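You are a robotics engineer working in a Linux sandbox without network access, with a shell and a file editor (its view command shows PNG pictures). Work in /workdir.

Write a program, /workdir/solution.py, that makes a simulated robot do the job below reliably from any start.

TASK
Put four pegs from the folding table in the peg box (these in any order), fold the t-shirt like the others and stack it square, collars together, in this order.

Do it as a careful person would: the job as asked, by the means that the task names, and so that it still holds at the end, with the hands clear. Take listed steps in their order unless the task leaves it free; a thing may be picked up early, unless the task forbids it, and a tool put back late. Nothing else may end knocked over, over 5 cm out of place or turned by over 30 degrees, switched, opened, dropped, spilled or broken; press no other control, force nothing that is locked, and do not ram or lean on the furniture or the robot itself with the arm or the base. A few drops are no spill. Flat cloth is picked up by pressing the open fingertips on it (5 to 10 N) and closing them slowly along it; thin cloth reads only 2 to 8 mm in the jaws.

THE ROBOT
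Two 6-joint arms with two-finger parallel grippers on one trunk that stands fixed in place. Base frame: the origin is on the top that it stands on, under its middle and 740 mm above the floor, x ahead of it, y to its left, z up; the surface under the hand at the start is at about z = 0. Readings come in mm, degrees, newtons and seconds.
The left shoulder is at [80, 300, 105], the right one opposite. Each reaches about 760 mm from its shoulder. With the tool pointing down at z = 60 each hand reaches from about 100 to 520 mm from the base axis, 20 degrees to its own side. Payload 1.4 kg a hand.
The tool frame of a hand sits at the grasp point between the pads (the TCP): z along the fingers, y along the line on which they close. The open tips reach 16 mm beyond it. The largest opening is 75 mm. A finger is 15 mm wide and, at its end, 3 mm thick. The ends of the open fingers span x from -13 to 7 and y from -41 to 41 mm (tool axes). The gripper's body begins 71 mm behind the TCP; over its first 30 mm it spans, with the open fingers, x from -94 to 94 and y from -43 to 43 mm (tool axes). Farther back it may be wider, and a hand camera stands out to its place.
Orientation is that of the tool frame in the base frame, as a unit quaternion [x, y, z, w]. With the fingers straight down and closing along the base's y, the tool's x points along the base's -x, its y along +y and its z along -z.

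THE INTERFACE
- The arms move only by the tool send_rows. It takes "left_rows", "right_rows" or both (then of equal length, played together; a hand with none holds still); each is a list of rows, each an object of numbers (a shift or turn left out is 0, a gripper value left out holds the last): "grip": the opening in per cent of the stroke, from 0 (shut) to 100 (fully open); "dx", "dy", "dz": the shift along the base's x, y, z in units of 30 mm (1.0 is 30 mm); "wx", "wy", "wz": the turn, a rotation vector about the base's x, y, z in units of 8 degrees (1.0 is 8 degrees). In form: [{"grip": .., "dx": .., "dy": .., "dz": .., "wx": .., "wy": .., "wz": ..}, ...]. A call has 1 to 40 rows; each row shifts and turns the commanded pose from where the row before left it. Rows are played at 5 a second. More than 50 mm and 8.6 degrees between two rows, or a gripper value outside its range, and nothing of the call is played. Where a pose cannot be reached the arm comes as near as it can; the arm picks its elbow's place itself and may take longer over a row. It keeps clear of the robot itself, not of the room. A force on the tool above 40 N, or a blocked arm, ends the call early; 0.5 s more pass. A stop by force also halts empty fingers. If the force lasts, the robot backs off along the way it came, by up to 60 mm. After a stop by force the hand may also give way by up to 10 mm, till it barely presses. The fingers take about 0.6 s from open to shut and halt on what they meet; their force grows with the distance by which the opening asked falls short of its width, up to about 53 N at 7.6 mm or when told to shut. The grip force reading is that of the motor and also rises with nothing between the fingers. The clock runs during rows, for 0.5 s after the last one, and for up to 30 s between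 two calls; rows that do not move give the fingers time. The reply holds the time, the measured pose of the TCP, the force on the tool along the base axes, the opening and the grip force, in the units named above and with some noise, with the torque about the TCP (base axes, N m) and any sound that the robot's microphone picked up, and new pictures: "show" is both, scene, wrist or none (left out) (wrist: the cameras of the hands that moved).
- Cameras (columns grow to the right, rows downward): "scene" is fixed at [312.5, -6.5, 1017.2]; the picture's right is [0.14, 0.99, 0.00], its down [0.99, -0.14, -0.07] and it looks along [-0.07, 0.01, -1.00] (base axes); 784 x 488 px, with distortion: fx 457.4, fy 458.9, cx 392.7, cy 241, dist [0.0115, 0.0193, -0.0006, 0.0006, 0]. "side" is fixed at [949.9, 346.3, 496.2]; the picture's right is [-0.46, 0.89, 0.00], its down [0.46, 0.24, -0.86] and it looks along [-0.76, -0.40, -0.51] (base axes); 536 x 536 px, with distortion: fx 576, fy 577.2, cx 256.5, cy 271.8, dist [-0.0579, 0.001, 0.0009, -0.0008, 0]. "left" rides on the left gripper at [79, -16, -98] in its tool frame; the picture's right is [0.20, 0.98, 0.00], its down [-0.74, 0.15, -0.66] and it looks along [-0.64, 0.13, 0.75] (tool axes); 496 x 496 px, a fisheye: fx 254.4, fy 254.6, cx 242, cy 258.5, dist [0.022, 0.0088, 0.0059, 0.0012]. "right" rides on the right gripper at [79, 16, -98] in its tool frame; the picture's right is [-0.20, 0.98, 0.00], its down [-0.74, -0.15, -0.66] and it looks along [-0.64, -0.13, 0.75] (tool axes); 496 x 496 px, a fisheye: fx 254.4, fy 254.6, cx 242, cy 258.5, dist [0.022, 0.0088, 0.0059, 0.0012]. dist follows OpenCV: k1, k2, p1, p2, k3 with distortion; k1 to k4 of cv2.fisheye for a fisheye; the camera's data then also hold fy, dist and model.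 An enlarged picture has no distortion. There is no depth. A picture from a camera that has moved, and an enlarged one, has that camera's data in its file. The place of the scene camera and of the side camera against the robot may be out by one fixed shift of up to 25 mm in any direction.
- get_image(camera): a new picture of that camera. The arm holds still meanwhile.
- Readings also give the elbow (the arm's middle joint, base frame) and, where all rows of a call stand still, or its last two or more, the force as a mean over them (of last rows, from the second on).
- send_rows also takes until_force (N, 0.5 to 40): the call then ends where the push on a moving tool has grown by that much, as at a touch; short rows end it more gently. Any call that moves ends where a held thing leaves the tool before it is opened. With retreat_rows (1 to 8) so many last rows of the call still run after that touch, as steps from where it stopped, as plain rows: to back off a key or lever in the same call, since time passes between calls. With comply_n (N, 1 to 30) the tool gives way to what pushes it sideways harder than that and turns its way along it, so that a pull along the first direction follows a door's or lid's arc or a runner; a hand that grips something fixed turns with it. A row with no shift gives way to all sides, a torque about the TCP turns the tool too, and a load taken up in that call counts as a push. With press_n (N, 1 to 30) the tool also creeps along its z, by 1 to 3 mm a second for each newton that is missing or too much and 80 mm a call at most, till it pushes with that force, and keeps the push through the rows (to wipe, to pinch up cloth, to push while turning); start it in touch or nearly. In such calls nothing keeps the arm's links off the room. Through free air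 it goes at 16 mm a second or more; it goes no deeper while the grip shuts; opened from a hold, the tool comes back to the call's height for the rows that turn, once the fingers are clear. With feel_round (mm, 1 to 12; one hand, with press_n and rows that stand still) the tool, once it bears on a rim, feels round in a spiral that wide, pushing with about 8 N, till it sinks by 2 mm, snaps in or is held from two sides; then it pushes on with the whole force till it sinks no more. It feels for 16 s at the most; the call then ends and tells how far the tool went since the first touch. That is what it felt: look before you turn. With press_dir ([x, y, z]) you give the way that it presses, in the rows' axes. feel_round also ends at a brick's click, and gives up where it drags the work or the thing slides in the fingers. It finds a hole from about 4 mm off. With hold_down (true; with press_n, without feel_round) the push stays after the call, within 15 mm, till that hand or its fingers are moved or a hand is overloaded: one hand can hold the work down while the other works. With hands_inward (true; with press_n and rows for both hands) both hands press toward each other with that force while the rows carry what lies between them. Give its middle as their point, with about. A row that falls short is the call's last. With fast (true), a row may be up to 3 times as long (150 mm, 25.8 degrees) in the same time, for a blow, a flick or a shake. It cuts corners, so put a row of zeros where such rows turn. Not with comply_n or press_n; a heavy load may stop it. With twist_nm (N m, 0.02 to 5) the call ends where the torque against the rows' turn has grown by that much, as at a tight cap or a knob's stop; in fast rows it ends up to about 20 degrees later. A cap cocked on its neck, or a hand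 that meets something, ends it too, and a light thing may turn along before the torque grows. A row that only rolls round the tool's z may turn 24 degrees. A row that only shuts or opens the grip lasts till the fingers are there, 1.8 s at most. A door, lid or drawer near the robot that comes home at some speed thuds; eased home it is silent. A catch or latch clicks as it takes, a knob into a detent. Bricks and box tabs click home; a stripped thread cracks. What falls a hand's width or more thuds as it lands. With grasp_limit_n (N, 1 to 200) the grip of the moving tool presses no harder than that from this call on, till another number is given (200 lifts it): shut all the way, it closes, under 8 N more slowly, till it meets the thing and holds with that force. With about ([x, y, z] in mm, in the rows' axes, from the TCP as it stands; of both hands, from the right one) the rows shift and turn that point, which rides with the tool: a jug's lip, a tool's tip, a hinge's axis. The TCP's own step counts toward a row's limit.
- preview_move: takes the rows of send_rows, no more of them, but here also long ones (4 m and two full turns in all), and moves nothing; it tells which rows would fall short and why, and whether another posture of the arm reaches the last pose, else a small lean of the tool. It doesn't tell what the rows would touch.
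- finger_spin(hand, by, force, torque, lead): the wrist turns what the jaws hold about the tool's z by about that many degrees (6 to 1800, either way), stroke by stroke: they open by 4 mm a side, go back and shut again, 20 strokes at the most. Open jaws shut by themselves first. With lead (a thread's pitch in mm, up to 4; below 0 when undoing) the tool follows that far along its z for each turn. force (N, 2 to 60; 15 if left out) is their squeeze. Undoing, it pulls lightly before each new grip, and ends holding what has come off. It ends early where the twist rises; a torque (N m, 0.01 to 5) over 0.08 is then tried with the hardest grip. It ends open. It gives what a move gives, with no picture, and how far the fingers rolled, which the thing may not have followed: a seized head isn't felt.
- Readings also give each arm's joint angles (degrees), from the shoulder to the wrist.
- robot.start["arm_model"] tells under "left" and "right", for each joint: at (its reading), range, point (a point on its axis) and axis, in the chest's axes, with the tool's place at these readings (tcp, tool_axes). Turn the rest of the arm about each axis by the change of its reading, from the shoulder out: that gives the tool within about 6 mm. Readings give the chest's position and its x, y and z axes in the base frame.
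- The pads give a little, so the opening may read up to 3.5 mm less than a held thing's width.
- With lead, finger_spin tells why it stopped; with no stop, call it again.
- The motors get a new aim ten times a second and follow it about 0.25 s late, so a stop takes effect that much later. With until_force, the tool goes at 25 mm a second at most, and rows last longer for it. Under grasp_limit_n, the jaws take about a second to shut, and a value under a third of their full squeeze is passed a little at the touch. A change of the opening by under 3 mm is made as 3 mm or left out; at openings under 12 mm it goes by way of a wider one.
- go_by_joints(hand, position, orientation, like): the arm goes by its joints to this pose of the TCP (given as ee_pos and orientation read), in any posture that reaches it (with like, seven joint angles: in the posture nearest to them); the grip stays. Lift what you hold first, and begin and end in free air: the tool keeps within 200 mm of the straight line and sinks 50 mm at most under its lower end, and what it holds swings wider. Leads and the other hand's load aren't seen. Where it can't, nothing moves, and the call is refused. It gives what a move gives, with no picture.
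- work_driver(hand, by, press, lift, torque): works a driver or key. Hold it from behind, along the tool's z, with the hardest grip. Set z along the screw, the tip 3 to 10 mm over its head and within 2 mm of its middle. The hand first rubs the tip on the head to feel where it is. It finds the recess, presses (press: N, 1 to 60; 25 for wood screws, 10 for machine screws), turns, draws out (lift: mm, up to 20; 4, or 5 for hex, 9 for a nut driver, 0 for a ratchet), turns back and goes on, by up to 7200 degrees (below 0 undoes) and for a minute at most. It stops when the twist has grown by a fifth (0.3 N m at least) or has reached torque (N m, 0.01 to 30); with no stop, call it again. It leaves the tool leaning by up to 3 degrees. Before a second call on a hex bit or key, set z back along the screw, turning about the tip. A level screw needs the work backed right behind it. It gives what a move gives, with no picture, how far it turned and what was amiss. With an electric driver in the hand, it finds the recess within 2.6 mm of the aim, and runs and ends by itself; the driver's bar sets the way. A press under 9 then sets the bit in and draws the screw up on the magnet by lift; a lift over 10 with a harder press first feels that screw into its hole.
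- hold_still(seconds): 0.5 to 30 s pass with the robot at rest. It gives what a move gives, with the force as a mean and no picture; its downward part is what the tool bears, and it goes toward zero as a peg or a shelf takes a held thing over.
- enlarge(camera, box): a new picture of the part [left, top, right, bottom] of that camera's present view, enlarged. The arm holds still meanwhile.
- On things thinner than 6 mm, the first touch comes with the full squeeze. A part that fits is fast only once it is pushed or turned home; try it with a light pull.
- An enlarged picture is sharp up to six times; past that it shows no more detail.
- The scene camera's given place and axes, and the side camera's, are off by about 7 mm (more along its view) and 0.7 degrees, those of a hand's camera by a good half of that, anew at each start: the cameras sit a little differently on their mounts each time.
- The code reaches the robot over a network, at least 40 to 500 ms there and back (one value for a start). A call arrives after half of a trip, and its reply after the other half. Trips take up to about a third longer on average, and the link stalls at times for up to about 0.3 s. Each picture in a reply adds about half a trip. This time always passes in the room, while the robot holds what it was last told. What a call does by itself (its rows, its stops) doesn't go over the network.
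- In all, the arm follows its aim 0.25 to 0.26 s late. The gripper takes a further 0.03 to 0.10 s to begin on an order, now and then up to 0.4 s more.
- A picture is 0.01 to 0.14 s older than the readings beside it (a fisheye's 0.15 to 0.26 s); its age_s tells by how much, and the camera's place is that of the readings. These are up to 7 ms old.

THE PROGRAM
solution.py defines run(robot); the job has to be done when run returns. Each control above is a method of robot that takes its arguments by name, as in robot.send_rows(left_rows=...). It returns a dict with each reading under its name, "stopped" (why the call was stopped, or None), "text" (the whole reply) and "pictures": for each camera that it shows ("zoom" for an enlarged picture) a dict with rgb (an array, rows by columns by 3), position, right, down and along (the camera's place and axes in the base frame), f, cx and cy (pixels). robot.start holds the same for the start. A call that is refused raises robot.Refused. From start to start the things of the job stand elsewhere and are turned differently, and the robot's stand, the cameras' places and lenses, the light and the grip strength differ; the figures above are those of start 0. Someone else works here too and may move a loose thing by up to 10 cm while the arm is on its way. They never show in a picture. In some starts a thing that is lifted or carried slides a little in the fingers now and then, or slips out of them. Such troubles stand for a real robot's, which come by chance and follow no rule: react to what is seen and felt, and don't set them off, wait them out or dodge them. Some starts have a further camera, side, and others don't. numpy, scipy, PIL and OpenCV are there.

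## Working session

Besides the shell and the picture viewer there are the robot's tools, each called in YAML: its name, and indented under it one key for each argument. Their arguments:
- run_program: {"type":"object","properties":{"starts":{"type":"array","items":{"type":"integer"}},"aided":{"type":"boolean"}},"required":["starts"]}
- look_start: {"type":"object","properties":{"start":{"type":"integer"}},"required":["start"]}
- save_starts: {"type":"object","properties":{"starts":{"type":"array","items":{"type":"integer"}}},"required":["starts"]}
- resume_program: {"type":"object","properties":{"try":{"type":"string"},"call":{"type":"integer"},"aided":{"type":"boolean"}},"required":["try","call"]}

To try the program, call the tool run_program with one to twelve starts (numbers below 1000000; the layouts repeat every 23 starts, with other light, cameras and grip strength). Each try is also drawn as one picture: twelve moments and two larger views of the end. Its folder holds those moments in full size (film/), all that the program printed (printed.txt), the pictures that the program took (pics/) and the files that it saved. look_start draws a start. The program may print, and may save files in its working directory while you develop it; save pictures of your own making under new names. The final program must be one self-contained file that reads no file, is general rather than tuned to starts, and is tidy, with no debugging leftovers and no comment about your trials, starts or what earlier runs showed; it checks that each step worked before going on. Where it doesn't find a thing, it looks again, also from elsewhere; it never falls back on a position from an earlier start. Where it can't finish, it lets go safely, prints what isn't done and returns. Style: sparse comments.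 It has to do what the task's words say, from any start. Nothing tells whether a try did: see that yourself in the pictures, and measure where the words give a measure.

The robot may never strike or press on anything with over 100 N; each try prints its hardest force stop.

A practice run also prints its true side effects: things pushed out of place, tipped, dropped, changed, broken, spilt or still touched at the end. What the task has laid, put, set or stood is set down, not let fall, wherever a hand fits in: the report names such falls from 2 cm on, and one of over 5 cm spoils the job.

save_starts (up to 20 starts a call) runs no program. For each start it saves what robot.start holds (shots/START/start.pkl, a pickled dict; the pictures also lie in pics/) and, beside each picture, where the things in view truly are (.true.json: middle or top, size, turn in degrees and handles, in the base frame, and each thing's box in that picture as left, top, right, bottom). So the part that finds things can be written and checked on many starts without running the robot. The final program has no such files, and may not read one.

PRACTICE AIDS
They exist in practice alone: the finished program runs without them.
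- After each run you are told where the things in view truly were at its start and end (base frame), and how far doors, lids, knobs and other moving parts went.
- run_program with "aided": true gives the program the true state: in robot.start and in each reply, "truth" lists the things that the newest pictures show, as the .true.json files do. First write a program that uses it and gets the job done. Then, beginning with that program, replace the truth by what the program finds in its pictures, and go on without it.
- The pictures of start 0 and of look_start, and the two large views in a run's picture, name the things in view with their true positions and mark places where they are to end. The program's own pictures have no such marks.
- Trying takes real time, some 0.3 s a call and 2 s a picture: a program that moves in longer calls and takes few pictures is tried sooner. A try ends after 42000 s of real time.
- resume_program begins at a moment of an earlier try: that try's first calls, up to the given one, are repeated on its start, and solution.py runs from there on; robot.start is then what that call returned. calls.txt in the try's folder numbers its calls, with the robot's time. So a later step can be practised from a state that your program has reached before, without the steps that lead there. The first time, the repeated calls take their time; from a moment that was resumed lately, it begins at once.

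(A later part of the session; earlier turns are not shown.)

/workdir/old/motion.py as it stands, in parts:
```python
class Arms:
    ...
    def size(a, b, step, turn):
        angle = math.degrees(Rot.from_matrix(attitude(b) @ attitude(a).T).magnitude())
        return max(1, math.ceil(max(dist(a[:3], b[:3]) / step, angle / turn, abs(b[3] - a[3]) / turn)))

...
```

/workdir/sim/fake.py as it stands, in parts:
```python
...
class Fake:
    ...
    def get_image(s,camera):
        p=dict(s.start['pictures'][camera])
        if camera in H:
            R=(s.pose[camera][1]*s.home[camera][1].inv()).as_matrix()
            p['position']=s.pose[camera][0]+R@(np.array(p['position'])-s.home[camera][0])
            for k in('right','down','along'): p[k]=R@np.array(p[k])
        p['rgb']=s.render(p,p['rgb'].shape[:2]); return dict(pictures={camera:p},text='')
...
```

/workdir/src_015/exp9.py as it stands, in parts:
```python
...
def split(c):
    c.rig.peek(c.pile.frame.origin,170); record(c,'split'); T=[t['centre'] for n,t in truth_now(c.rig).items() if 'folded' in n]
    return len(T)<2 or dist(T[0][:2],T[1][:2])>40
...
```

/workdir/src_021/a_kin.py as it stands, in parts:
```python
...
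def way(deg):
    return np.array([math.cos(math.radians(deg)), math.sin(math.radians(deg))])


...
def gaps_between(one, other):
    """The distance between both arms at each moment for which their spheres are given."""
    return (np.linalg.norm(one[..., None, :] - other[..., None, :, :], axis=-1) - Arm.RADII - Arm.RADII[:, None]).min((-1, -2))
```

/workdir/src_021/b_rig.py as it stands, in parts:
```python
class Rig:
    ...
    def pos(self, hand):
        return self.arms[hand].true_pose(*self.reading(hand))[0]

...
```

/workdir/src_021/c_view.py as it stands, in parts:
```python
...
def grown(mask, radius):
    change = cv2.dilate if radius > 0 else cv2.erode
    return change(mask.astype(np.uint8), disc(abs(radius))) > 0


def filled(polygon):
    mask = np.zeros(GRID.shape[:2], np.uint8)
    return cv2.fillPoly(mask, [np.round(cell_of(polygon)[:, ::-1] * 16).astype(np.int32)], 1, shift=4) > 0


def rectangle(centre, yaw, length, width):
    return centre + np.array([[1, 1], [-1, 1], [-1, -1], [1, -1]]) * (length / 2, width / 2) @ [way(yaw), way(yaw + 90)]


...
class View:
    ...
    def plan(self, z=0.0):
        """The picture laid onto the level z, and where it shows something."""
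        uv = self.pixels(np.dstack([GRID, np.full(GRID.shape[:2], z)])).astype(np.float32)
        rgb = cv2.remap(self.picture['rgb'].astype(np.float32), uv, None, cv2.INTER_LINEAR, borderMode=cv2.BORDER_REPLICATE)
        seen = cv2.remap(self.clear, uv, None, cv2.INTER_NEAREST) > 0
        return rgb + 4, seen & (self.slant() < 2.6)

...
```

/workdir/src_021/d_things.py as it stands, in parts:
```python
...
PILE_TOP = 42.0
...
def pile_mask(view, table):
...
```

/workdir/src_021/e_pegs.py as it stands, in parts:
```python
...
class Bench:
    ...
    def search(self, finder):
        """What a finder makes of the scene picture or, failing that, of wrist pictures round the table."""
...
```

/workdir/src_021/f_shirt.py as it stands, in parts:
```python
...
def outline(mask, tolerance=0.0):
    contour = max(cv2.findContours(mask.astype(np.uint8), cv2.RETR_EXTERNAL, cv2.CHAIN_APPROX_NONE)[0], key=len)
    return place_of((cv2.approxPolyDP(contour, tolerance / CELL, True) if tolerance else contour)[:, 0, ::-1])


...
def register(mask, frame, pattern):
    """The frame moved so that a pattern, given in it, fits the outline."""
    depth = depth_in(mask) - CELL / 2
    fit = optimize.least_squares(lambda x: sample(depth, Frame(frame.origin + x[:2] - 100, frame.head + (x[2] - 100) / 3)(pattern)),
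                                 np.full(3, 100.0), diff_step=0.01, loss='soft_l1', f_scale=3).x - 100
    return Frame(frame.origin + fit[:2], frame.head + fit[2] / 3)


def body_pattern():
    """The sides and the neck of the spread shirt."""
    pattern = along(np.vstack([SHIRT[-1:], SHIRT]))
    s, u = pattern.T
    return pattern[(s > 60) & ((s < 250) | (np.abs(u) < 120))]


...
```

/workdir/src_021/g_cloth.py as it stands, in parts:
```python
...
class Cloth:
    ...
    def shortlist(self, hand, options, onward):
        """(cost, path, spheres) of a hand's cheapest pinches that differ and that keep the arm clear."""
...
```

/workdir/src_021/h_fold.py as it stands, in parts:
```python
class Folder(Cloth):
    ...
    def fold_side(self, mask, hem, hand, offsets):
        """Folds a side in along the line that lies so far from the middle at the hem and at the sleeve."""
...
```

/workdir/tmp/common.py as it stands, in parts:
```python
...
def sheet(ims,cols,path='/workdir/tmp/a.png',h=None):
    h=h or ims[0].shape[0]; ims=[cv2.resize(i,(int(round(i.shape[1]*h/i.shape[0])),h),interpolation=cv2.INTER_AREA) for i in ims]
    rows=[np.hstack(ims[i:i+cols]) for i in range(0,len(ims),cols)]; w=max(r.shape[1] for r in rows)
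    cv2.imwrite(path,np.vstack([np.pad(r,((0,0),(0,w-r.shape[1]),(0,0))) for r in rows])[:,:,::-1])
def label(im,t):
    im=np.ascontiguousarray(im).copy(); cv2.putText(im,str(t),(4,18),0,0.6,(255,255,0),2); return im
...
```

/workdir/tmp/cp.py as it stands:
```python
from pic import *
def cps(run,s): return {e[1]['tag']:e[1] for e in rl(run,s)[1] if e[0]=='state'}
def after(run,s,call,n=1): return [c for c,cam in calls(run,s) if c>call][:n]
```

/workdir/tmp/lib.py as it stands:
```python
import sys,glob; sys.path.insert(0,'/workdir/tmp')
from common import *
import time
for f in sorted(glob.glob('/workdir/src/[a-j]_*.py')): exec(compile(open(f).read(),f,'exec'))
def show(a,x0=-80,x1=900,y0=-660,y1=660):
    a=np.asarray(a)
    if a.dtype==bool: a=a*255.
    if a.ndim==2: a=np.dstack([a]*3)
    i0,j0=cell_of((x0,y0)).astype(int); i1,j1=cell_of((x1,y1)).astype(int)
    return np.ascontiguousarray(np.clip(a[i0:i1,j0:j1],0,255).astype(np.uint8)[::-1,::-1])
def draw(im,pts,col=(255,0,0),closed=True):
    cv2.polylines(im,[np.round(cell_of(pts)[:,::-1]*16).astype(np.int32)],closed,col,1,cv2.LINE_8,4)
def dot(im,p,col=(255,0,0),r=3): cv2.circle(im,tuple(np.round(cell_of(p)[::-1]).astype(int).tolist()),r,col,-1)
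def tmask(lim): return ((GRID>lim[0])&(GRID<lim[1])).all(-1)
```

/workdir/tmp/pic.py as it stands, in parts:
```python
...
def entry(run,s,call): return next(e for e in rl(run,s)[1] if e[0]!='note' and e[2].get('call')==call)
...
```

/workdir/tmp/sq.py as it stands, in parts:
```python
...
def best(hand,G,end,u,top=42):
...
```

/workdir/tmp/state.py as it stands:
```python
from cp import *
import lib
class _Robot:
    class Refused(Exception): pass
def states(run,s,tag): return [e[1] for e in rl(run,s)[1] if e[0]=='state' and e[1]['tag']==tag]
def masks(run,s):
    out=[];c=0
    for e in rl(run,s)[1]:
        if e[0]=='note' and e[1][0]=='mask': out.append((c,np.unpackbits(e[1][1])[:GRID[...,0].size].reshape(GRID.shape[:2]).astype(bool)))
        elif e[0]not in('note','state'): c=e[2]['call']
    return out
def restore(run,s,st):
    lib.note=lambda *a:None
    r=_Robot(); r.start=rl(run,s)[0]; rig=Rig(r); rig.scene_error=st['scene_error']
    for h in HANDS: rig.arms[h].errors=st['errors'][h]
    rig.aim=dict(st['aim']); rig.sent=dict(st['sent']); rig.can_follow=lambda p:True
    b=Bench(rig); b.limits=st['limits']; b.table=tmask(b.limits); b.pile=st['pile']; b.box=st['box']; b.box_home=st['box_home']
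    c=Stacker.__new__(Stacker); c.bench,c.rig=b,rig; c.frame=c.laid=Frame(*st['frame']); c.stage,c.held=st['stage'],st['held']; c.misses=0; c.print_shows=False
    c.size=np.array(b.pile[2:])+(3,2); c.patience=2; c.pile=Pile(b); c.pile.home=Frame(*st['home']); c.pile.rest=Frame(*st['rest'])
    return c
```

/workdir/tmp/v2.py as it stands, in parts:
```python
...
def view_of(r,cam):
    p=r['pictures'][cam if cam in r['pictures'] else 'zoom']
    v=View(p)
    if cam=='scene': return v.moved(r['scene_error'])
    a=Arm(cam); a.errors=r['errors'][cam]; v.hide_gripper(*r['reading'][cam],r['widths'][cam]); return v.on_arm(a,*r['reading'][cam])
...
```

```bash
cd /workdir; cat > tmp/s22b.py <<'E'
from state import *
import lib,sys
class Stop(Exception): pass
for run,s in [('021',130),('021',135),('021',137),('021',120),('021',125),('019',106)]:
    st=states(run,s,'spread')[0]; c=restore(run,s,st); m=[m for k,m in masks(run,s) if k<=st['call']][-1]
    hem=register(m,c.frame,body_pattern())
    def choose(options,onward):
        L=c.shortlist('left',options['left'],onward); best=min(L,key=lambda o:o[0]); print(s,'hem',hem.origin.round(),round(hem.head))
        rows=[]
        for o in options['right']:
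            if abs(o[1][4:]@way(o[1][3]+90))>1: continue
            for o in c.shortlist('right',[o],onward):
                gap=gaps_between(best[2],o[2]); g=gap.min(); w=o[1][1]
                rows.append((o[0]+0.7*max(0,32-g)+3*max(0,16-g)+6*max(0,4-g),o[0],w,g,gap.argmin(),c.rig.arms['right'].room(o[2]),gap[2]))
        for t,own,w,g,i,room,g2 in sorted(rows,key=lambda r:r[0])[:7]: print(f'   {t:.0f} own {own:.0f} yaw {w[3]:.0f} lean {w[4:]@way(w[3]):.0f} tilt {w[4:]@way(w[3]+90):.0f} gap {g:.0f}@{i} ({g2:.0f}) room {room:.0f}',w[:2].round())
        raise Stop
    c.choose=choose
    try: c.fold_side(m,hem,'left',c.size[1]/2+np.array([-12.,-1]))
    except Stop: pass
E
python3 tmp/s22b.py
```

```text
130 hem [140.   9.] -2
   36 own 27 yaw -20 lean -18 tilt 0 gap 20@12 (40) room 92 [156. 146.]
   50 own 16 yaw 180 lean -12 tilt -0 gap 10@2 (10) room 7 [148. 148.]
   52 own 8 yaw 180 lean -6 tilt -0 gap 7@2 (7) room 18 [150. 148.]
   62 own 60 yaw 65 lean 30 tilt 0 gap 29@16 (48) room 17 [148. 141.]
   64 own 64 yaw 65 lean 36 tilt 0 gap 48@16 (69) room 13 [148. 140.]
   68 own 64 yaw 115 lean 36 tilt -0 gap 27@8 (62) room 92 [155. 140.]
   76 own 24 yaw -20 lean -12 tilt -0 gap 5@12 (44) room 84 [154. 147.]
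135 hem [126.  -3.] -1
   37 own 8 yaw 181 lean -6 tilt -0 gap 11@2 (11) room 9 [150. 143.]
   54 own 34 yaw -19 lean -30 tilt -0 gap 14@0 (38) room 93 [158. 141.]
   60 own 60 yaw 66 lean 30 tilt 0 gap 46@7 (47) room 14 [148. 136.]
   61 own 56 yaw 66 lean 24 tilt 0 gap 25@2 (25) room 21 [149. 138.]
   64 own 64 yaw 66 lean 36 tilt 0 gap 62@1 (66) room 9 [148. 135.]
   73 own 38 yaw -19 lean -36 tilt -0 gap 10@8 (23) room 94 [160. 140.]
   77 own 75 yaw 91 lean 30 tilt 0 gap 29@6 (43) room 63 [151. 136.]
137 hem [139.   8.] 0
   41 own 31 yaw -18 lean -24 tilt -0 gap 18@15 (42) room 93 [163. 145.]
   45 own 28 yaw 182 lean -12 tilt -0 gap 14@2 (14) room 3 [154. 147.]
   46 own 34 yaw -18 lean -30 tilt -0 gap 16@6 (27) room 99 [164. 145.]
   47 own 8 yaw 182 lean -6 tilt -0 gap 9@2 (9) room 14 [155. 147.]
   61 own 60 yaw 67 lean 30 tilt 0 gap 30@16 (50) room 16 [154. 140.]
   64 own 64 yaw 67 lean 36 tilt 0 gap 49@16 (71) room 12 [154. 139.]
   73 own 38 yaw -18 lean -36 tilt -0 gap 10@6 (15) room 99 [165. 144.]
120 hem [117.   1.] -1
   42 own 8 yaw 181 lean -6 tilt -0 gap 10@1 (13) room 11 [134. 140.]
   50 own 39 yaw 181 lean -12 tilt -0 gap 16@2 (16) room -1 [132. 140.]
   59 own 4 yaw 181 lean 0 tilt 0 gap 4@1 (7) room 23 [135. 140.]
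   65 own 60 yaw 66 lean 30 tilt -0 gap 25@16 (56) room 9 [132. 133.]
   67 own 64 yaw 116 lean 36 tilt 0 gap 28@13 (78) room 89 [139. 132.]
   71 own 71 yaw 66 lean 36 tilt -0 gap 44@16 (76) room 6 [132. 132.]
   78 own 60 yaw 116 lean 30 tilt 0 gap 14@13 (58) room 84 [139. 133.]
125 hem [150.  15.] -6
   41 own 27 yaw -24 lean -18 tilt -0 gap 15@14 (31) room 99 [178. 152.]
   64 own 64 yaw 61 lean 36 tilt 0 gap 35@15 (49) room 26 [170. 146.]
   73 own 60 yaw 61 lean 30 tilt 0 gap 16@9 (28) room 31 [170. 147.]
   84 own 79 yaw 86 lean 36 tilt 0 gap 24@6 (52) room 72 [173. 145.]
   127 own 75 yaw 86 lean 30 tilt 0 gap 5@6 (32) room 74 [173. 146.]
   127 own 64 yaw 111 lean 36 tilt -0 gap 3@4 (34) room 95 [177. 145.]
   135 own 24 yaw -24 lean -12 tilt -0 gap -2@14 (25) room 91 [177. 152.]
106 hem [115.   8.] -6
   53 own 35 yaw -24 lean -30 tilt -0 gap 14@12 (35) room 83 [146. 139.]
   65 own 29 yaw 176 lean -6 tilt -0 gap 9@2 (9) room 1 [138. 143.]
   66 own 22 yaw -4 lean 30 tilt 0 gap 7@2 (7) room 9 [132. 143.]
   72 own 61 yaw 61 lean 24 tilt 0 gap 16@16 (28) room 7 [136. 137.]
   72 own 64 yaw 111 lean 36 tilt -0 gap 20@12 (51) room 71 [143. 134.]
   78 own 78 yaw 86 lean 36 tilt 0 gap 40@15 (66) room 41 [139. 134.]
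   80 own 80 yaw 61 lean 30 tilt 0 gap 35@16 (46) room 1 [136. 136.]
```

```bash
cd /workdir; cat > tmp/tilt.py <<'E'
import re,glob,sys,ast,numpy as np,collections
R=collections.defaultdict(list)
for f in sorted(sum((glob.glob(f'/workdir/runs/{r}_*/log.txt') for r in sys.argv[1:]),[])):
    L=open(f).read().split('\n'); stage=''
    for i,l in enumerate(L):
        if l.startswith('stage'): stage=l.split()[1]
        if l.startswith('CHECKPOINT'): stage=l.split()[1]+'>'
        if l.startswith('pinch {'):
            g=ast.literal_eval(l[6:]); j=next((k for k in range(i,min(i+12,len(L))) if L[k].startswith('lacking')),None)
            if j is None or not L[j+1].startswith('  #'): continue
            nxt=next((x for x in L[j+1:j+60] if x.startswith(('carry failed','stage','turned','laid','mask'))),'')
            for h,w in g.items():
                m=re.search(' '+h[0]+r'\[([-\d, ]+)\] w([\d.]+) F\[([-\d, ]+)\]',L[j+1])
                if not m: continue
                a=np.radians(w[3]); tilt=abs(round(-w[4]*np.sin(a)+w[5]*np.cos(a))); lean=abs(round(w[4]*np.cos(a)+w[5]*np.sin(a)))
                R[stage,len(g),tilt,0 if lean<15 else 1].append((float(m[2]),nxt.startswith('carry failed')))
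for k in sorted(R):
    a=np.array(R[k]); print(k,len(a),'empty',int((a[:,0]<0.4).sum()),'w',np.percentile(a[:,0],(10,50,90)).round(1),'slipped',int(a[:,1].sum()))
E
python3 tmp/tilt.py 018 019 021; grep -c "carry failed" runs/0{18,19,21}_*/log.txt | grep -v ":0" | tr '\n' ' '
```

```text
('diagonal', 1, 0, 0) 1 empty 0 w [4.1 4.1 4.1] slipped 0
('diagonal', 2, 0, 0) 68 empty 0 w [2.6 3.6 4.3] slipped 1
('diagonal', 2, 0, 1) 14 empty 0 w [2.3 2.8 3.5] slipped 0
('diagonal', 2, 6, 0) 4 empty 1 w [0.8 2.8 3.5] slipped 1
('heap', 1, 0, 0) 29 empty 0 w [2.4 3.  3.6] slipped 0
('heap', 1, 0, 1) 5 empty 0 w [3.  3.3 3.5] slipped 0
('heap', 1, 12, 0) 4 empty 0 w [2.1 2.5 2.8] slipped 0
('hem', 1, 0, 0) 2 empty 0 w [1.9 2.  2.1] slipped 0
('hem', 2, 0, 0) 14 empty 0 w [2.3 3.4 4.5] slipped 0
('line', 2, 0, 0) 92 empty 0 w [2.7 3.5 4.3] slipped 2
('rough', 1, 0, 0) 8 empty 0 w [2.7 3.2 3.9] slipped 0
('sleeves', 1, 0, 0) 2 empty 0 w [3.  3.2 3.5] slipped 0
('sleeves', 1, 6, 0) 1 empty 0 w [3.8 3.8 3.8] slipped 0
('sleeves', 2, 0, 0) 57 empty 0 w [2.3 3.  3.8] slipped 2
('sleeves', 2, 0, 1) 2 empty 0 w [3.  3.1 3.2] slipped 0
('sleeves', 2, 6, 0) 4 empty 1 w [0.8 2.6 2.7] slipped 0
('sleeves', 2, 12, 0) 1 empty 0 w [2.3 2.3 2.3] slipped 0
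('sleeves', 2, 12, 1) 2 empty 1 w [0.3 1.3 2.3] slipped 0
('slid>', 1, 0, 1) 2 empty 0 w [4.3 4.4 4.6] slipped 0
('slid>', 2, 0, 0) 20 empty 0 w [3.5 5.1 7.7] slipped 1
('slid>', 2, 0, 1) 39 empty 0 w [4.  6.  6.8] slipped 1
('slid>', 2, 12, 1) 7 empty 0 w [3.  4.8 7.8] slipped 0
('spread>', 2, 0, 0) 89 empty 0 w [2.5 3.4 4.2] slipped 4
('spread>', 2, 0, 1) 13 empty 0 w [3.  3.5 4.5] slipped 0
('spread>', 2, 12, 0) 33 empty 11 w [0.  2.1 2.8] slipped 4
('spread>', 2, 12, 1) 1 empty 0 w [2.6 2.6 2.6] slipped 0
('strip>', 2, 0, 1) 45 empty 0 w [2.1 2.9 3.8] slipped 0
('strip>', 2, 12, 1) 9 empty 0 w [2.2 2.9 3.1] slipped 0
runs/018_start69/log.txt:1 runs/018_start70/log.txt:1 runs/018_start72/log.txt:1 runs/021_start120/log.txt:2 runs/021_start130/log.txt:1 runs/021_start135/log.txt:1 runs/021_start137/log.txt:1 
```

```bash
cd /workdir; grep -n "RAMP" -A48 runs/021_start126/log.txt | cut -c1-200 | grep -v "# shirt" | head -70; grep -n "def survey" -A62 src/e_pegs.py
```

```text
207:RAMP 36.0
208-  #118 t=241.8 +17s send_rows 15 r[111, -590, 205] w21.6 F[0, 2, -2]
209-  #119 t=None +2s get_image scene 
211-  #120 t=247.3 +11s send_rows 14 r[572, -91, 308] w0.0 F[4, 2, 3]
212-  #121 t=None +2s get_image right 
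214-  #122 t=251.6 +11s send_rows 11 r[439, -146, 304] w0.0 F[2, 1, 2]
215-  #123 t=None +2s get_image right 
217-  #124 t=256.1 +12s send_rows 11 r[573, -89, 307] w0.0 F[-5, -1, -3]
218-  #125 t=None +3s get_image right 
220-  #126 t=260.6 +13s send_rows 11 r[437, -147, 302] w0.0 F[2, 0, 1]
221-  #127 t=None +3s get_image right 
223-  #128 t=265.0 +12s send_rows 11 r[572, -91, 306] w0.0 F[1, 0, 1]
224-  #129 t=None +2s get_image right 
226-pile at [690.3, -65.8] 78.13 219.53 179.34 [[645.6, -58.3], -103.44]
227-  #130 t=270.3 +16s send_rows 14 r[118, -591, 205] w0.0 F[0, -2, 2]
228-  #131 t=274.2 +11s send_rows 15 l[445, 69, 302] w0.0 F[3, -3, 3]
229-  #132 t=None +2s get_image left 
231-pile at [669.4, -55.0] 76.8 208.59 171.5 [[645.6, -58.3], -103.44]
232-FAILED t-shirt Traceback (most recent call last):
233-  File "solution.py", line 2144, in attempt
234-    step()
235-    ~~~~^^
236-  File "solution.py", line 2116, in stack
237-    self.clear_space()
238-    ~~~~~~~~~~~~~~~~^^
239-  File "solution.py", line 2224, in g
240-    r=f(self,*a,**k)
241-  File "solution.py", line 2004, in clear_space
242-    pile.locate()
243-    ~~~~~~~~~~~^^
244-  File "solution.py", line 2224, in g
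245-    r=f(self,*a,**k)
246-  File "solution.py", line 1819, in locate
247-    raise Failed('the pile was lost from sight')
248-<run_path>.Failed: the pile was lost from sight
249-
250-slide [[31.0, -124.0], 180.0] [[272.6, -19.7], 92.73]
251-  #133 t=None +6s preview_move   every row is in reach
252-  #134 t=280.1 +11s send_rows 15 l[117, 592, 194] w0.0 F[0, 1, 1]
253-  #135 t=283.9 +11s send_rows 15 r[95, -126, 93] w32.0 F[1, 1, 1]
254-  #136 t=None +2s get_image right 
34:    def survey(self):
35-        """Relates both arms to the scene camera by the wood grain, then measures the pile."""
36-        rig = self.rig
37-        scene = self.look()
38-        self.mark_table([scene])
39-        reference, known = scene.grain()
40-        shots, glances = [], []
41-        for hand in HANDS:
42-            matched = 0
43-            for i, (x, y, yaw) in enumerate(SURVEY_POSES):
44-                if i >= 6 and matched >= 4:
45-                    break
46-                rig.travel({hand: waypoint((x, y * SIDE[hand]), 160, yaw * SIDE[hand])}, opening=0, rest=1)
47-                glances.append((hand, rig.reading(hand), rig.wrist_view(hand)))
48-                matches = match_grain(glances[-1][2], reference, known & self.table)
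49-                note('grain', hand, i, None if matches is None else len(matches[0]))  # dev
50-                if matches is not None:
51-                    shots.append((*glances[-1], matches))
52-                    matched += 1
53-            rig.park()
54-        rig.scene_error = adjust(scene, shots, rig.arms, rig.homes)
55-        note('calibration', rig.scene_error, rig.arms['left'].errors, rig.arms['right'].errors)  # dev
56-        for hand in HANDS:
57-            rig.sync(hand, rig.sent[hand])
58-        views = [scene.moved(rig.scene_error)] + [view.on_arm(rig.arms[h], *reading) for h, reading, view in glances]
59-        self.mark_table(views)
60-        self.measure_pile(views)
61-
62-    def mark_table(self, views):
63-        self.limits = find_table(views)
64-        self.table = ((GRID > self.limits[0]) & (GRID < self.limits[1])).all(-1)
65-        if self.limits[1, 0] < 800:
66-            self.rig.arms['left'].fence = self.limits[1] - (165, 0)
67-        note('table', self.limits.ravel())  # dev
68-
69-    def measure_pile(self, views):
70-        masks = [pile_mask(view, self.table)[0] for view in views]
71-        spots = [GRID[m].mean(0) for m in sorted(masks, key=lambda m: abs(m.sum() - 10000))[:2] if m.sum() > 400]
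72-        for spot in spots + [np.array(s, float) for s in SEARCH_SPOTS]:
73-            for radius in (150, 180, 210):
74-                view = self.rig.peek(spot, radius)
75-                if view is None:
76-                    break
77-                pile = find_pile(view, self.table)
78-                note('pile', spot, pile)  # dev
79-                if pile and dist(pile[0], spot) < 45 and 150 < pile[3] < pile[2] < 300:
80-                    self.pile = pile
81-                    return
82-                mask = pile_mask(view, self.table)[0]
83-                if mask.sum() < 1500:
84-                    break
85-                spot = GRID[mask].mean(0)
86-        raise Failed('the pile of folded shirts was not found')
87-
88-    def search(self, finder):
89-        """What a finder makes of the scene picture or, failing that, of wrist pictures round the table."""
90-        found = finder(self.look())
91-        for spot in SEARCH_SPOTS:
92-            if found or not sample(self.table, np.array([spot], float))[0]:
93-                continue
94-            view = self.rig.peek(np.array(spot, float), 170)
95-            found = view and finder(view)
96-        return found
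```

```bash
cd /workdir; grep -n -E "^pile |^table|^calibration" runs/021_start126/log.txt | cut -c1-260; grep -n "^pile " -B2 runs/021_start126/log.txt | grep get_image; cat > tmp/v22a.py <<'E'
from state import *
import re
run,s='021',126
L=open(f'/workdir/runs/{run}_start{s}/log.txt').read()
lim=np.array(eval(re.findall(r'\ntable (.*)',L)[-1])).reshape(2,2); T=tmask(lim)
first=[int(x) for x in re.findall(r'#(\d+) [^\n]*get_image[^\n]*\n(?:  # shirt[^\n]*\n)?pile \[',L)]
ims=[]
for c in first+[119,121,123,129,132]:
    e=entry(run,s,c); v=view_of(e[2],e[1]['camera']); m=pile_mask(v,T)[0]; rgb,seen=v.plan(PILE_TOP-8); im=np.ascontiguousarray(rgb*(0.4+0.6*seen[...,None])).astype(np.uint8)
    if m.any(): draw(im,outline(m))
    print(c,m.sum(),(grown(m,6)&~v.plan(PILE_TOP)[1]).sum())
    ims.append(label(show(im,430,900,-300,170),c))
sheet(ims,4,h=330)
E
python3 tmp/v22a.py
```

```text
5:table [-66.0, -356.0, 938.0, 348.0]
56:calibration [26.0, 4.2, 0.8, 0.1, 1.3, 0.4] [0.2, 1.9, -2.0, -1.8, -1.2, 0.0, 1.4, 0.1, 0.2, -1.2, -0.3, 2.2, -0.3, -0.4, 0.0, -15.7, 5.1, 5.0] [0.9, 0.3, 0.5, -2.1, 1.8, 0.1, 0.3, -0.0, -0.1, -2.5, -2.9, 4.6, 0.2, 0.0, 0.1, -7.3, -0.3, 4.1]
57:table [-66.0, -350.0, 938.0, 354.0]
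61:pile [659.0, -57.7] None
65:pile [684.4, -14.0] [[688.9, -62.7], 78.32, 218.22, 180.74]
69:pile [688.2, -64.5] None
73:pile [300.0, -200.0] None
78:pile [300.0, 200.0] None
82:pile [671.3, -62.1] [[645.6, -58.3], 76.56, 194.86, 153.16]
226:pile at [690.3, -65.8] 78.13 219.53 179.34 [[645.6, -58.3], -103.44]
231:pile at [669.4, -55.0] 76.8 208.59 171.5 [[645.6, -58.3], -103.44]
59-  #30 t=None +2s get_image right 
63-  #32 t=None +2s get_image right 
67-  #34 t=None +3s get_image right 
71-  #36 t=None +2s get_image right 
76-  #39 t=None +2s get_image left 
80-  #41 t=None +2s get_image left 
224-  #129 t=None +2s get_image right 
229-  #132 t=None +2s get_image left 
30 1053 0
32 9040 98
34 1497 0
36 969 0
39 8174 412
41 6788 0
119 2103 331
121 1355 0
123 715 0
129 8888 0
132 8080 0
```

View /workdir/tmp/a.png

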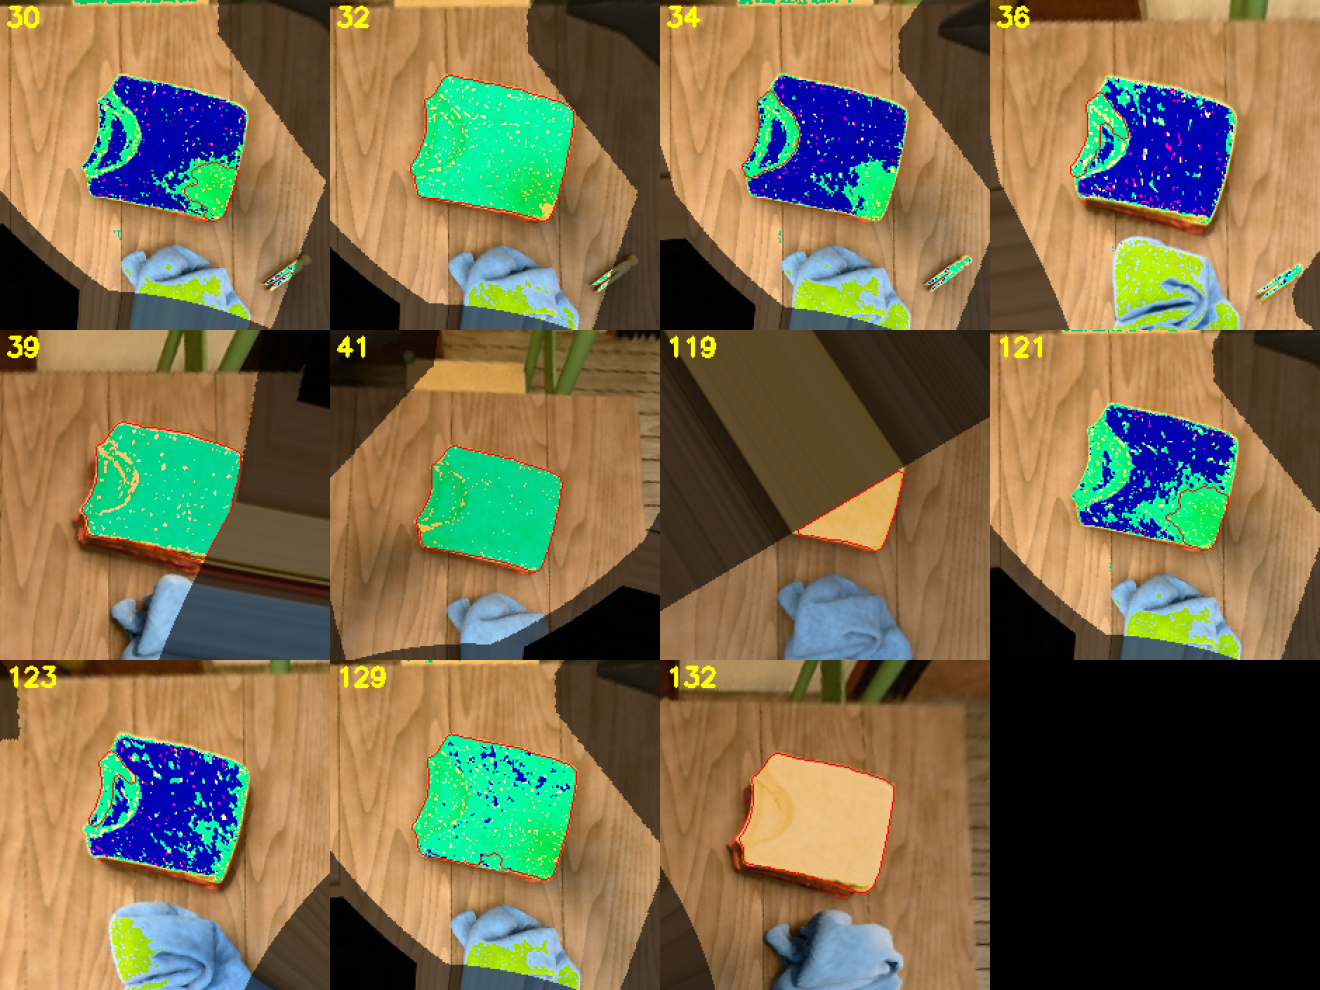

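```bash
cd /workdir; cat > tmp/v22b.py <<'E'
from state import *
run,s='021',126
ims=[raw(run,s,c) for c in (30,41,132,119)]
for c in (30,121,123,129):
    e=entry(run,s,c); v=view_of(e[2],e[1]['camera']); rgb=v.plan(PILE_TOP)[0]; print(c,np.median(rgb[filled(rectangle(np.array([690,-65.]),78,120,100))],0),np.median(rgb[filled(rectangle(np.array([850,-65.]),78,120,50))],0))
sheet(ims,2,h=496)
E
python3 tmp/v22b.py; grep -E "^grain" runs/021_start126/log.txt | tr '\n' ';'; sed -n 1,208p src/c_view.py
```

```text
30 [258.34375 258.00244 168.1123 ] [197.26172  144.8125    87.140625]
121 [258.28906 256.90918 165.50684] [192.6875  140.9043   85.10156]
123 [258.15625 257.80566 178.03125] [185.0918  134.33594  78.9668 ]
129 [258.16406 250.91406 161.66992] [187.69922 137.5625   83.17383]
grain left 0 193;grain left 1 104;grain left 2 None;grain left 3 None;grain left 4 49;grain left 5 113;grain right 0 173;grain right 1 86;grain right 2 79;grain right 3 124;grain right 4 27;grain right 5 99;

CELL = 2.0
ORIGIN = np.array([-80.0, -660.0])
GRID = np.stack(np.meshgrid(np.arange(ORIGIN[0], 900, CELL), np.arange(ORIGIN[1], 660, CELL), indexing='ij'), -1)


def place_of(cells):
    return ORIGIN + CELL * np.asarray(cells, float)


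def cell_of(points):
    return (np.asarray(points, float)[..., :2] - ORIGIN) / CELL


def disc(radius):
    return cv2.getStructuringElement(cv2.MORPH_ELLIPSE, (2 * int(round(radius / CELL)) + 1,) * 2)


def grown(mask, radius):
    change = cv2.dilate if radius > 0 else cv2.erode
    return change(mask.astype(np.uint8), disc(abs(radius))) > 0


def filled(polygon):
    mask = np.zeros(GRID.shape[:2], np.uint8)
    return cv2.fillPoly(mask, [np.round(cell_of(polygon)[:, ::-1] * 16).astype(np.int32)], 1, shift=4) > 0


def rectangle(centre, yaw, length, width):
    return centre + np.array([[1, 1], [-1, 1], [-1, -1], [1, -1]]) * (length / 2, width / 2) @ [way(yaw), way(yaw + 90)]


def largest(mask, weight=None):
    labels, count = ndimage.label(mask)
    if count == 0:
        return mask
    return labels == 1 + np.argmax(ndimage.sum(mask if weight is None else weight, labels, range(1, count + 1)))


def sample(image, points):
    return ndimage.map_coordinates(image.astype(np.float32), np.moveaxis(cell_of(points), -1, 0), order=1)


def on_table(place, rays):
    return place[:2] - rays[:, :2] * place[2] / rays[:, 2:]


class View:
    """A picture with its camera's pose."""

    def __init__(self, picture, place=None, axes=None, clear=None):
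        self.picture = picture
        self.place = np.array(picture['position'], float) if place is None else place
        self.axes = np.stack([picture['right'], picture['down'], picture['along']], 1) if axes is None else axes
        self.clear = np.ones(picture['rgb'].shape[:2], np.uint8) if clear is None else clear

    def moved(self, change):
        return View(self.picture, self.place + change[:3], rotation(change[3:]) @ self.axes, self.clear)

    def on_arm(self, arm, p, R):
        """The view as it truly lies when the tool reads as (p, R)."""
        q, S = arm.true_pose(p, R)
        place = q + S @ (R.T @ (self.place - p) + arm.errors[9:12])
        return View(self.picture, place, S @ rotation(arm.errors[12:15]) @ R.T @ self.axes, self.clear)

    def hide_gripper(self, p, R, opening):
        cam = self.picture
        v, u = np.indices(self.clear.shape)
        a, b = (u - cam['cx']) / cam['f'], (v - cam['cy']) / cam['f']
        r = np.hypot(a, b) + 1e-6
        angle = r / (1 + cam.get('dist', [0])[0] * r * r)
        rays = np.stack([a / r * np.sin(angle), b / r * np.sin(angle), np.cos(angle)], -1) @ (R.T @ self.axes).T
        eye = R.T @ (self.place - p)
        hidden = r > 1.1
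        for x in (14, -16):
            hit = eye + rays * ((x - eye[0]) / np.minimum(rays[..., :1], -1e-3))
            side, z = np.abs(hit[..., 1]) - opening / 2, hit[..., 2]
            hidden |= (z < 24) & (side > -7) & (side < 16 - 0.45 * z) | (z < -45)
        self.clear = (~hidden).astype(np.uint8)

    def pixels(self, points):
        cam = self.picture
        x, y, z = np.moveaxis((points - self.place) @ self.axes, -1, 0)
        k = cam.get('dist')
        if cam.get('model') == 'fisheye':
            r = np.hypot(x, y) + 1e-9
            t = np.arctan2(r, z)
            gain = t * np.polyval([*k[::-1], 1], t * t) / r
            a, b = x * gain, y * gain
        else:
            a, b = x / np.maximum(z, 1), y / np.maximum(z, 1)
            if k is not None:
                r2 = np.minimum(a * a + b * b, 2)
                gain = np.polyval([k[4], k[1], k[0], 1], r2)
                a, b = (a * gain + 2 * k[2] * a * b + k[3] * (r2 + 2 * a * a),
                        b * gain + 2 * k[3] * a * b + k[2] * (r2 + 2 * b * b))
        return np.stack([cam['f'] * a + cam['cx'], cam.get('fy', cam['f']) * b + cam['cy']], -1)

    def plan(self, z=0.0):
        """The picture laid onto the level z, and where it shows something."""
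        uv = self.pixels(np.dstack([GRID, np.full(GRID.shape[:2], z)])).astype(np.float32)
        rgb = cv2.remap(self.picture['rgb'].astype(np.float32), uv, None, cv2.INTER_LINEAR, borderMode=cv2.BORDER_REPLICATE)
        seen = cv2.remap(self.clear, uv, None, cv2.INTER_NEAREST) > 0
        return rgb + 4, seen & (self.slant() < 2.6)

    def slant(self):
        return np.hypot(*np.moveaxis(GRID - self.place[:2], -1, 0)) / self.place[2]

    def grain(self, slant=9.0):
        """The fine pattern of the bare table top."""
        rgb, seen = self.plan()
        r, g, b = cv2.split(cv2.GaussianBlur(rgb, (0, 0), 1))
        wood = grown(seen & (r > 1.1 * g) & (r < 2 * g) & (g > 1.03 * b) & (g < 2.6 * b) & (self.slant() < slant), -6)
        level = np.log(rgb.sum(2) + 10)
        fine = cv2.GaussianBlur(level, (0, 0), 0.9) - cv2.GaussianBlur(level, (0, 0), 3)
        scale = 3 * np.median(np.abs(fine[wood])) if wood.any() else 1.0
        return (np.tanh(fine / scale) * wood).astype(np.float32), wood


def slopes(image):
    both = cv2.GaussianBlur(np.dstack([cv2.Sobel(image, -1, 1, 0), cv2.Sobel(image, -1, 0, 1)]), (0, 0), 0.8)
    return (both / (both.std((0, 1)) + 1e-6)).astype(np.float32)


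def rough_match(view, reference, known):
    """The shift, rise and turn of a wrist view that best lays its grain on the reference."""
    grain, wood = view.grain(1.0)
    if (wood & known).sum() < 2000:
        return None
    middle, half, search = np.argwhere(wood & known).mean(0), 75, 36
    target = slopes(cv2.getRectSubPix(reference, (2 * (half + search),) * 2, tuple(middle[::-1])))
    tries = []
    for yaw, scale in itertools.product(np.arange(-7.5, 8, 1.5), np.arange(0.88, 1.13, 0.03)):
        warp = cv2.getRotationMatrix2D(tuple(middle[::-1]), yaw, scale)
        warp[:, 2] += half - 0.5 - middle[::-1]
        score = cv2.matchTemplate(target, slopes(cv2.warpAffine(grain, warp, (2 * half,) * 2)), cv2.TM_CCORR)
        tries.append((score.max(), yaw, scale, *np.unravel_index(score.argmax(), score.shape)))
    _, yaw, scale, i, j = max(tries)
    place = at(place_of(middle + (i - search, j - search)), 0) + scale * rot_z(yaw) @ (view.place - at(place_of(middle), 0))
    return np.r_[place - view.place, 0, 0, yaw]


def patch_matches(view, reference, known, search, slant):
    """Rays of the view, the table points they match, weights across the grain, and the patches tried."""
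    grain, wood = view.grain(slant)
    n, edge = 16, 16 + search
    share = cv2.blur((wood & known).astype(np.float32), (2 * n, 2 * n))
    cells = edge + 12 * np.argwhere(share[edge:-edge:12, edge:-edge:12] > 0.7)
    found = []
    for r, c in cells:
        score = cv2.matchTemplate(reference[r - edge:r + edge, c - edge:c + edge], grain[r - n:r + n, c - n:c + n],
                                  cv2.TM_CCOEFF_NORMED).astype(float)
        i, j = np.unravel_index(score.argmax(), score.shape)
        if score[i, j] < 0.45 or not 0 < min(i, j) <= max(i, j) < 2 * search:
            continue
        s = score[i - 1:i + 2, j - 1:j + 2]
        mixed = (s[0, 2] + s[2, 0] - s[0, 0] - s[2, 2]) / 4
        curve = np.array([[2 * s[1, 1] - s[0, 1] - s[2, 1], mixed], [mixed, 2 * s[1, 1] - s[1, 0] - s[1, 2]]])
        if np.linalg.det(curve) > 1e-6:
            step = np.linalg.solve(curve, [s[2, 1] - s[0, 1], s[1, 2] - s[1, 0]]) / 2
            if np.abs(step).max() < 1.5:
                found.append((at(place_of((r, c)), 0), place_of((r + i - search, c + j - search) + step),
                              np.linalg.cholesky(curve / np.trace(curve)).T))
    if len(found) < 10:
        return None
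    points, targets, weights = map(np.array, zip(*found))
    return (points - view.place) @ view.axes, targets, weights, len(cells)


def mismatch(view, rays, targets, weights):
    return np.einsum('nij,nj->ni', weights, on_table(view.place, rays @ view.axes.T) - targets).ravel()


def match_grain(view, reference, known):
    """Matches between a wrist view and the scene camera's plan of the table, or None where unsure."""
    change = rough_match(view, reference, known)
    if change is None:
        return None
    for search, slant, spread in ((5, 0.8, 2.0), (5, 1.1, 1.5), (4, 1.4, 1.0), (3, 1.6, 0.5)):
        found = patch_matches(view.moved(change), reference, known, search, slant)
        if found is None:
            return None
        change = optimize.least_squares(lambda x: np.r_[mismatch(view.moved(x), *found[:3]), x[:3] / 60, x[3:] / 8],
                                        change, loss='cauchy', f_scale=spread).x
    close = np.abs(mismatch(view.moved(change), *found[:3])).reshape(-1, 2).max(1) < 0.8
    return [part[close] for part in found[:3]] if close.sum() > max(25, 0.55 * found[3]) else None


def adjust(scene, shots, arms, homes):
    """Fits the arms' errors to (hand, reading, view, matches) shots; returns the scene camera's error."""
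    spread = np.r_[[15.0] * 3, [0.6] * 3, np.tile([1.5] * 6 + [0.5] * 3 + [2.5] * 3 + [0.3] * 3 + [25] * 3, 2)]
    usual = np.zeros(42)
    usual[[12, 30]] = 0.8

    def residuals(x):
        arms['left'].errors, arms['right'].errors = x[6:24], x[24:]
        true_scene, parts = scene.moved(x[:6]), [(x - usual) / spread]
        parts += [(arms[hand].true_pose(p, R)[0] - p) / 2 for hand, (p, R) in homes.items()]
        for hand, reading, view, (rays, targets, weights) in shots:
            sights = (np.c_[targets, np.zeros(len(targets))] - scene.place) @ scene.axes @ true_scene.axes.T
            error = mismatch(view.on_arm(arms[hand], *reading), rays, on_table(true_scene.place, sights), weights)
            parts.append(6 * np.arcsinh(error / 2) / math.sqrt(len(error)))
        return np.concatenate(parts)

    best = optimize.least_squares(residuals, usual, x_scale=spread, max_nfev=30).x
    residuals(best)
    return best[:6]
```

View /workdir/tmp/a.png

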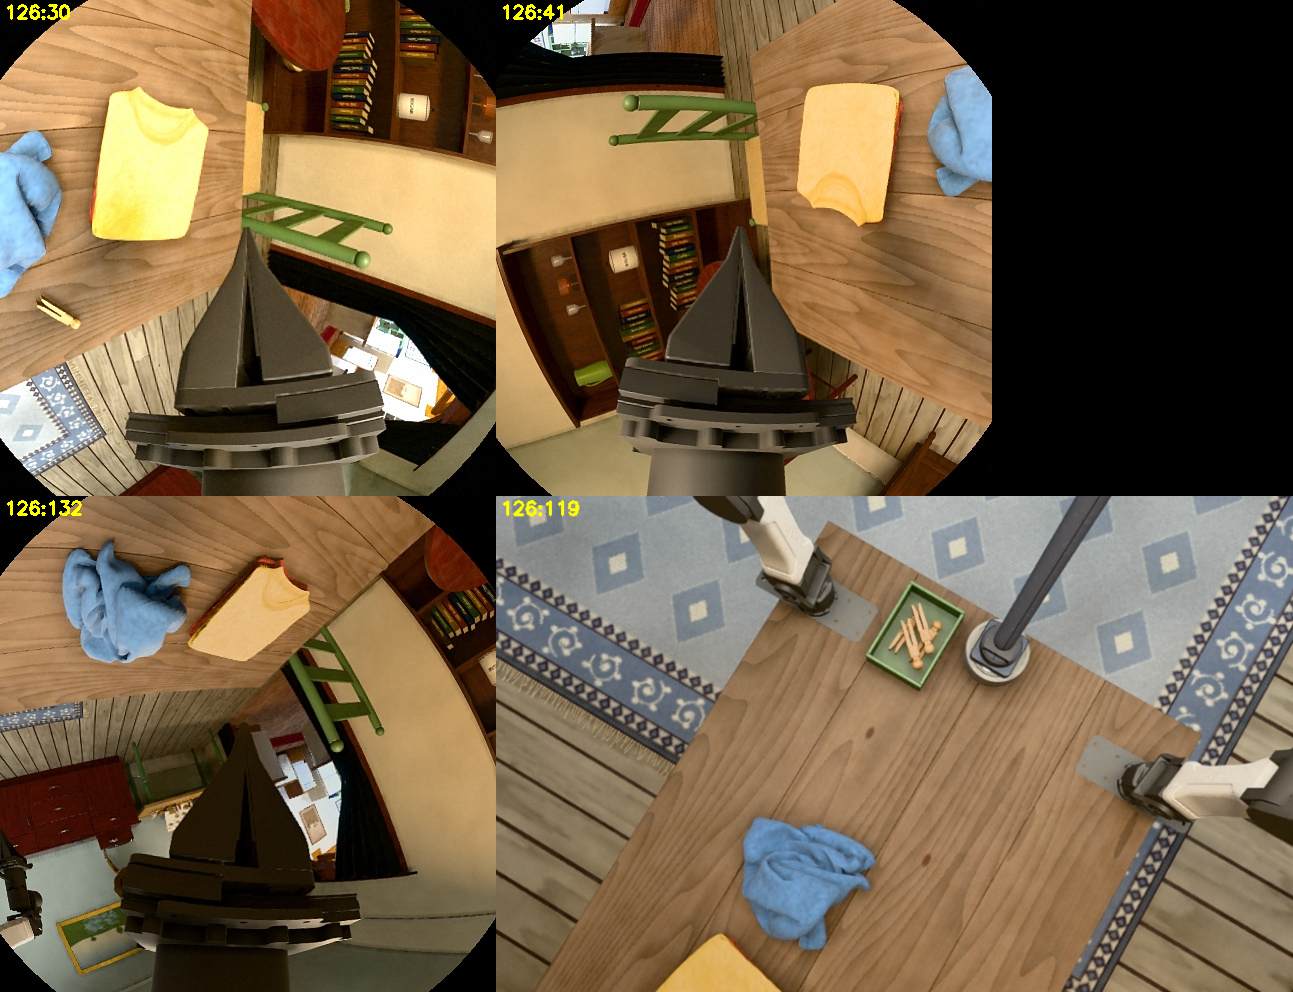

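```bash
cd /workdir; sed -n 74,83p runs/021_start126/log.txt | cut -c1-330; for r in 018 019 021; do for f in runs/${r}_*/log.txt; do python3 - $f <<'E'
import sys,re,numpy as np
L=open(sys.argv[1]).read().split('\n'); last=None; out=[]
for i,l in enumerate(L):
    m=re.search(r'(get_image|enlarge) (\w+)',l)
    if m: cam=m[2]
    m=re.search(r'send_rows \d+ ([lr])\[([-\d, ]+)\]',l)
    if m: pos=eval(m[2])
    if l.startswith('pile at'): last=eval('('+re.sub(r'\] ',r'], ',l[8:],1).replace(' [[',', [[').split(', [[')[0].replace('  ',' ').replace(', ',',').replace(' ',',')+')')
    if l.startswith('TRUTH pile') and last and cam!='scene':
        m=re.search(r"\('y', \[([-\d., ]+)\], ([-\d.]+)\)",l)
        if m: t=eval(m[1]); out.append(f'{cam[0]}{pos[0]},{pos[1]}:({last[0][0]-t[0]:.0f},{last[0][1]-t[1]:.0f}) {last[2]:.0f}x{last[3]:.0f}')
if out: print(sys.argv[1][5:17],' | '.join(out[:4]))
E
done; done
```

```text
  #37 t=105.2 +8s send_rows 11 r[112, -588, 198] w0.0 F[0, 6, -4]
  #38 t=108.0 +6s send_rows 11 l[320, 193, 299] w0.0 F[0, 1, -1]
  #39 t=None +2s get_image left 
  # shirt [[472, -94, 21], [470, -72, 1], [395, -84, 1], [547, -20, 7]] [439.0, -21.0, 1.0] 0.19
pile [300.0, 200.0] None
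  #40 t=112.3 +7s send_rows 7 l[561, 6, 296] w0.0 F[7, -2, 6]
  #41 t=None +2s get_image left 
  # shirt [[472, -94, 21], [470, -72, 1], [395, -84, 1], [547, -20, 7]] [439.0, -21.0, 1.0] 0.19
pile [671.3, -62.1] [[645.6, -58.3], 76.56, 194.86, 153.16]
  #42 t=117.0 +9s send_rows 16 l[112, 592, 199] w0.0 F[1, 2, 1]<stdin>:8: DeprecationWarning: 'count' is passed as positional argument
<stdin>:8: DeprecationWarning: 'count' is passed as positional argument
<stdin>:8: DeprecationWarning: 'count' is passed as positional argument
<stdin>:8: DeprecationWarning: 'count' is passed as positional argument
<stdin>:8: DeprecationWarning: 'count' is passed as positional argument
<stdin>:8: DeprecationWarning: 'count' is passed as positional argument
<stdin>:8: DeprecationWarning: 'count' is passed as positional argument
<stdin>:8: DeprecationWarning: 'count' is passed as positional argument
<stdin>:8: DeprecationWarning: 'count' is passed as positional argument
<stdin>:8: DeprecationWarning: 'count' is passed as positional argument
<stdin>:8: DeprecationWarning: 'count' is passed as positional argument
<stdin>:8: DeprecationWarning: 'count' is passed as positional argument
<stdin>:8: DeprecationWarning: 'count' is passed as positional argument
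<stdin>:8: DeprecationWarning: 'count' is passed as positional argument
<stdin>:8: DeprecationWarning: 'count' is passed as positional argument
<stdin>:8: DeprecationWarning: 'count' is passed as positional argument
<stdin>:8: DeprecationWarning: 'count' is passed as positional argument
<stdin>:8: DeprecationWarning: 'count' is passed as positional argument
<stdin>:8: DeprecationWarning: 'count' is passed as positional argument
<stdin>:8: DeprecationWarning: 'count' is passed as positional argument
<stdin>:8: DeprecationWarning: 'count' is passed as positional argument
<stdin>:8: DeprecationWarning: 'count' is passed as positional argument
<stdin>:8: DeprecationWarning: 'count' is passed as positional argument
<stdin>:8: DeprecationWarning: 'count' is passed as positional argument
<stdin>:8: DeprecationWarning: 'count' is passed as positional argument
<stdin>:8: DeprecationWarning: 'count' is passed as positional argument
<stdin>:8: DeprecationWarning: 'count' is passed as positional argument
<stdin>:8: DeprecationWarning: 'count' is passed as positional argument
<stdin>:8: DeprecationWarning: 'count' is passed as positional argument
<stdin>:8: DeprecationWarning: 'count' is passed as positional argument
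<stdin>:8: DeprecationWarning: 'count' is passed as positional argument
<stdin>:8: DeprecationWarning: 'count' is passed as positional argument
<stdin>:8: DeprecationWarning: 'count' is passed as positional argument
<stdin>:8: DeprecationWarning: 'count' is passed as positional argument
<stdin>:8: DeprecationWarning: 'count' is passed as positional argument
<stdin>:8: DeprecationWarning: 'count' is passed as positional argument
```

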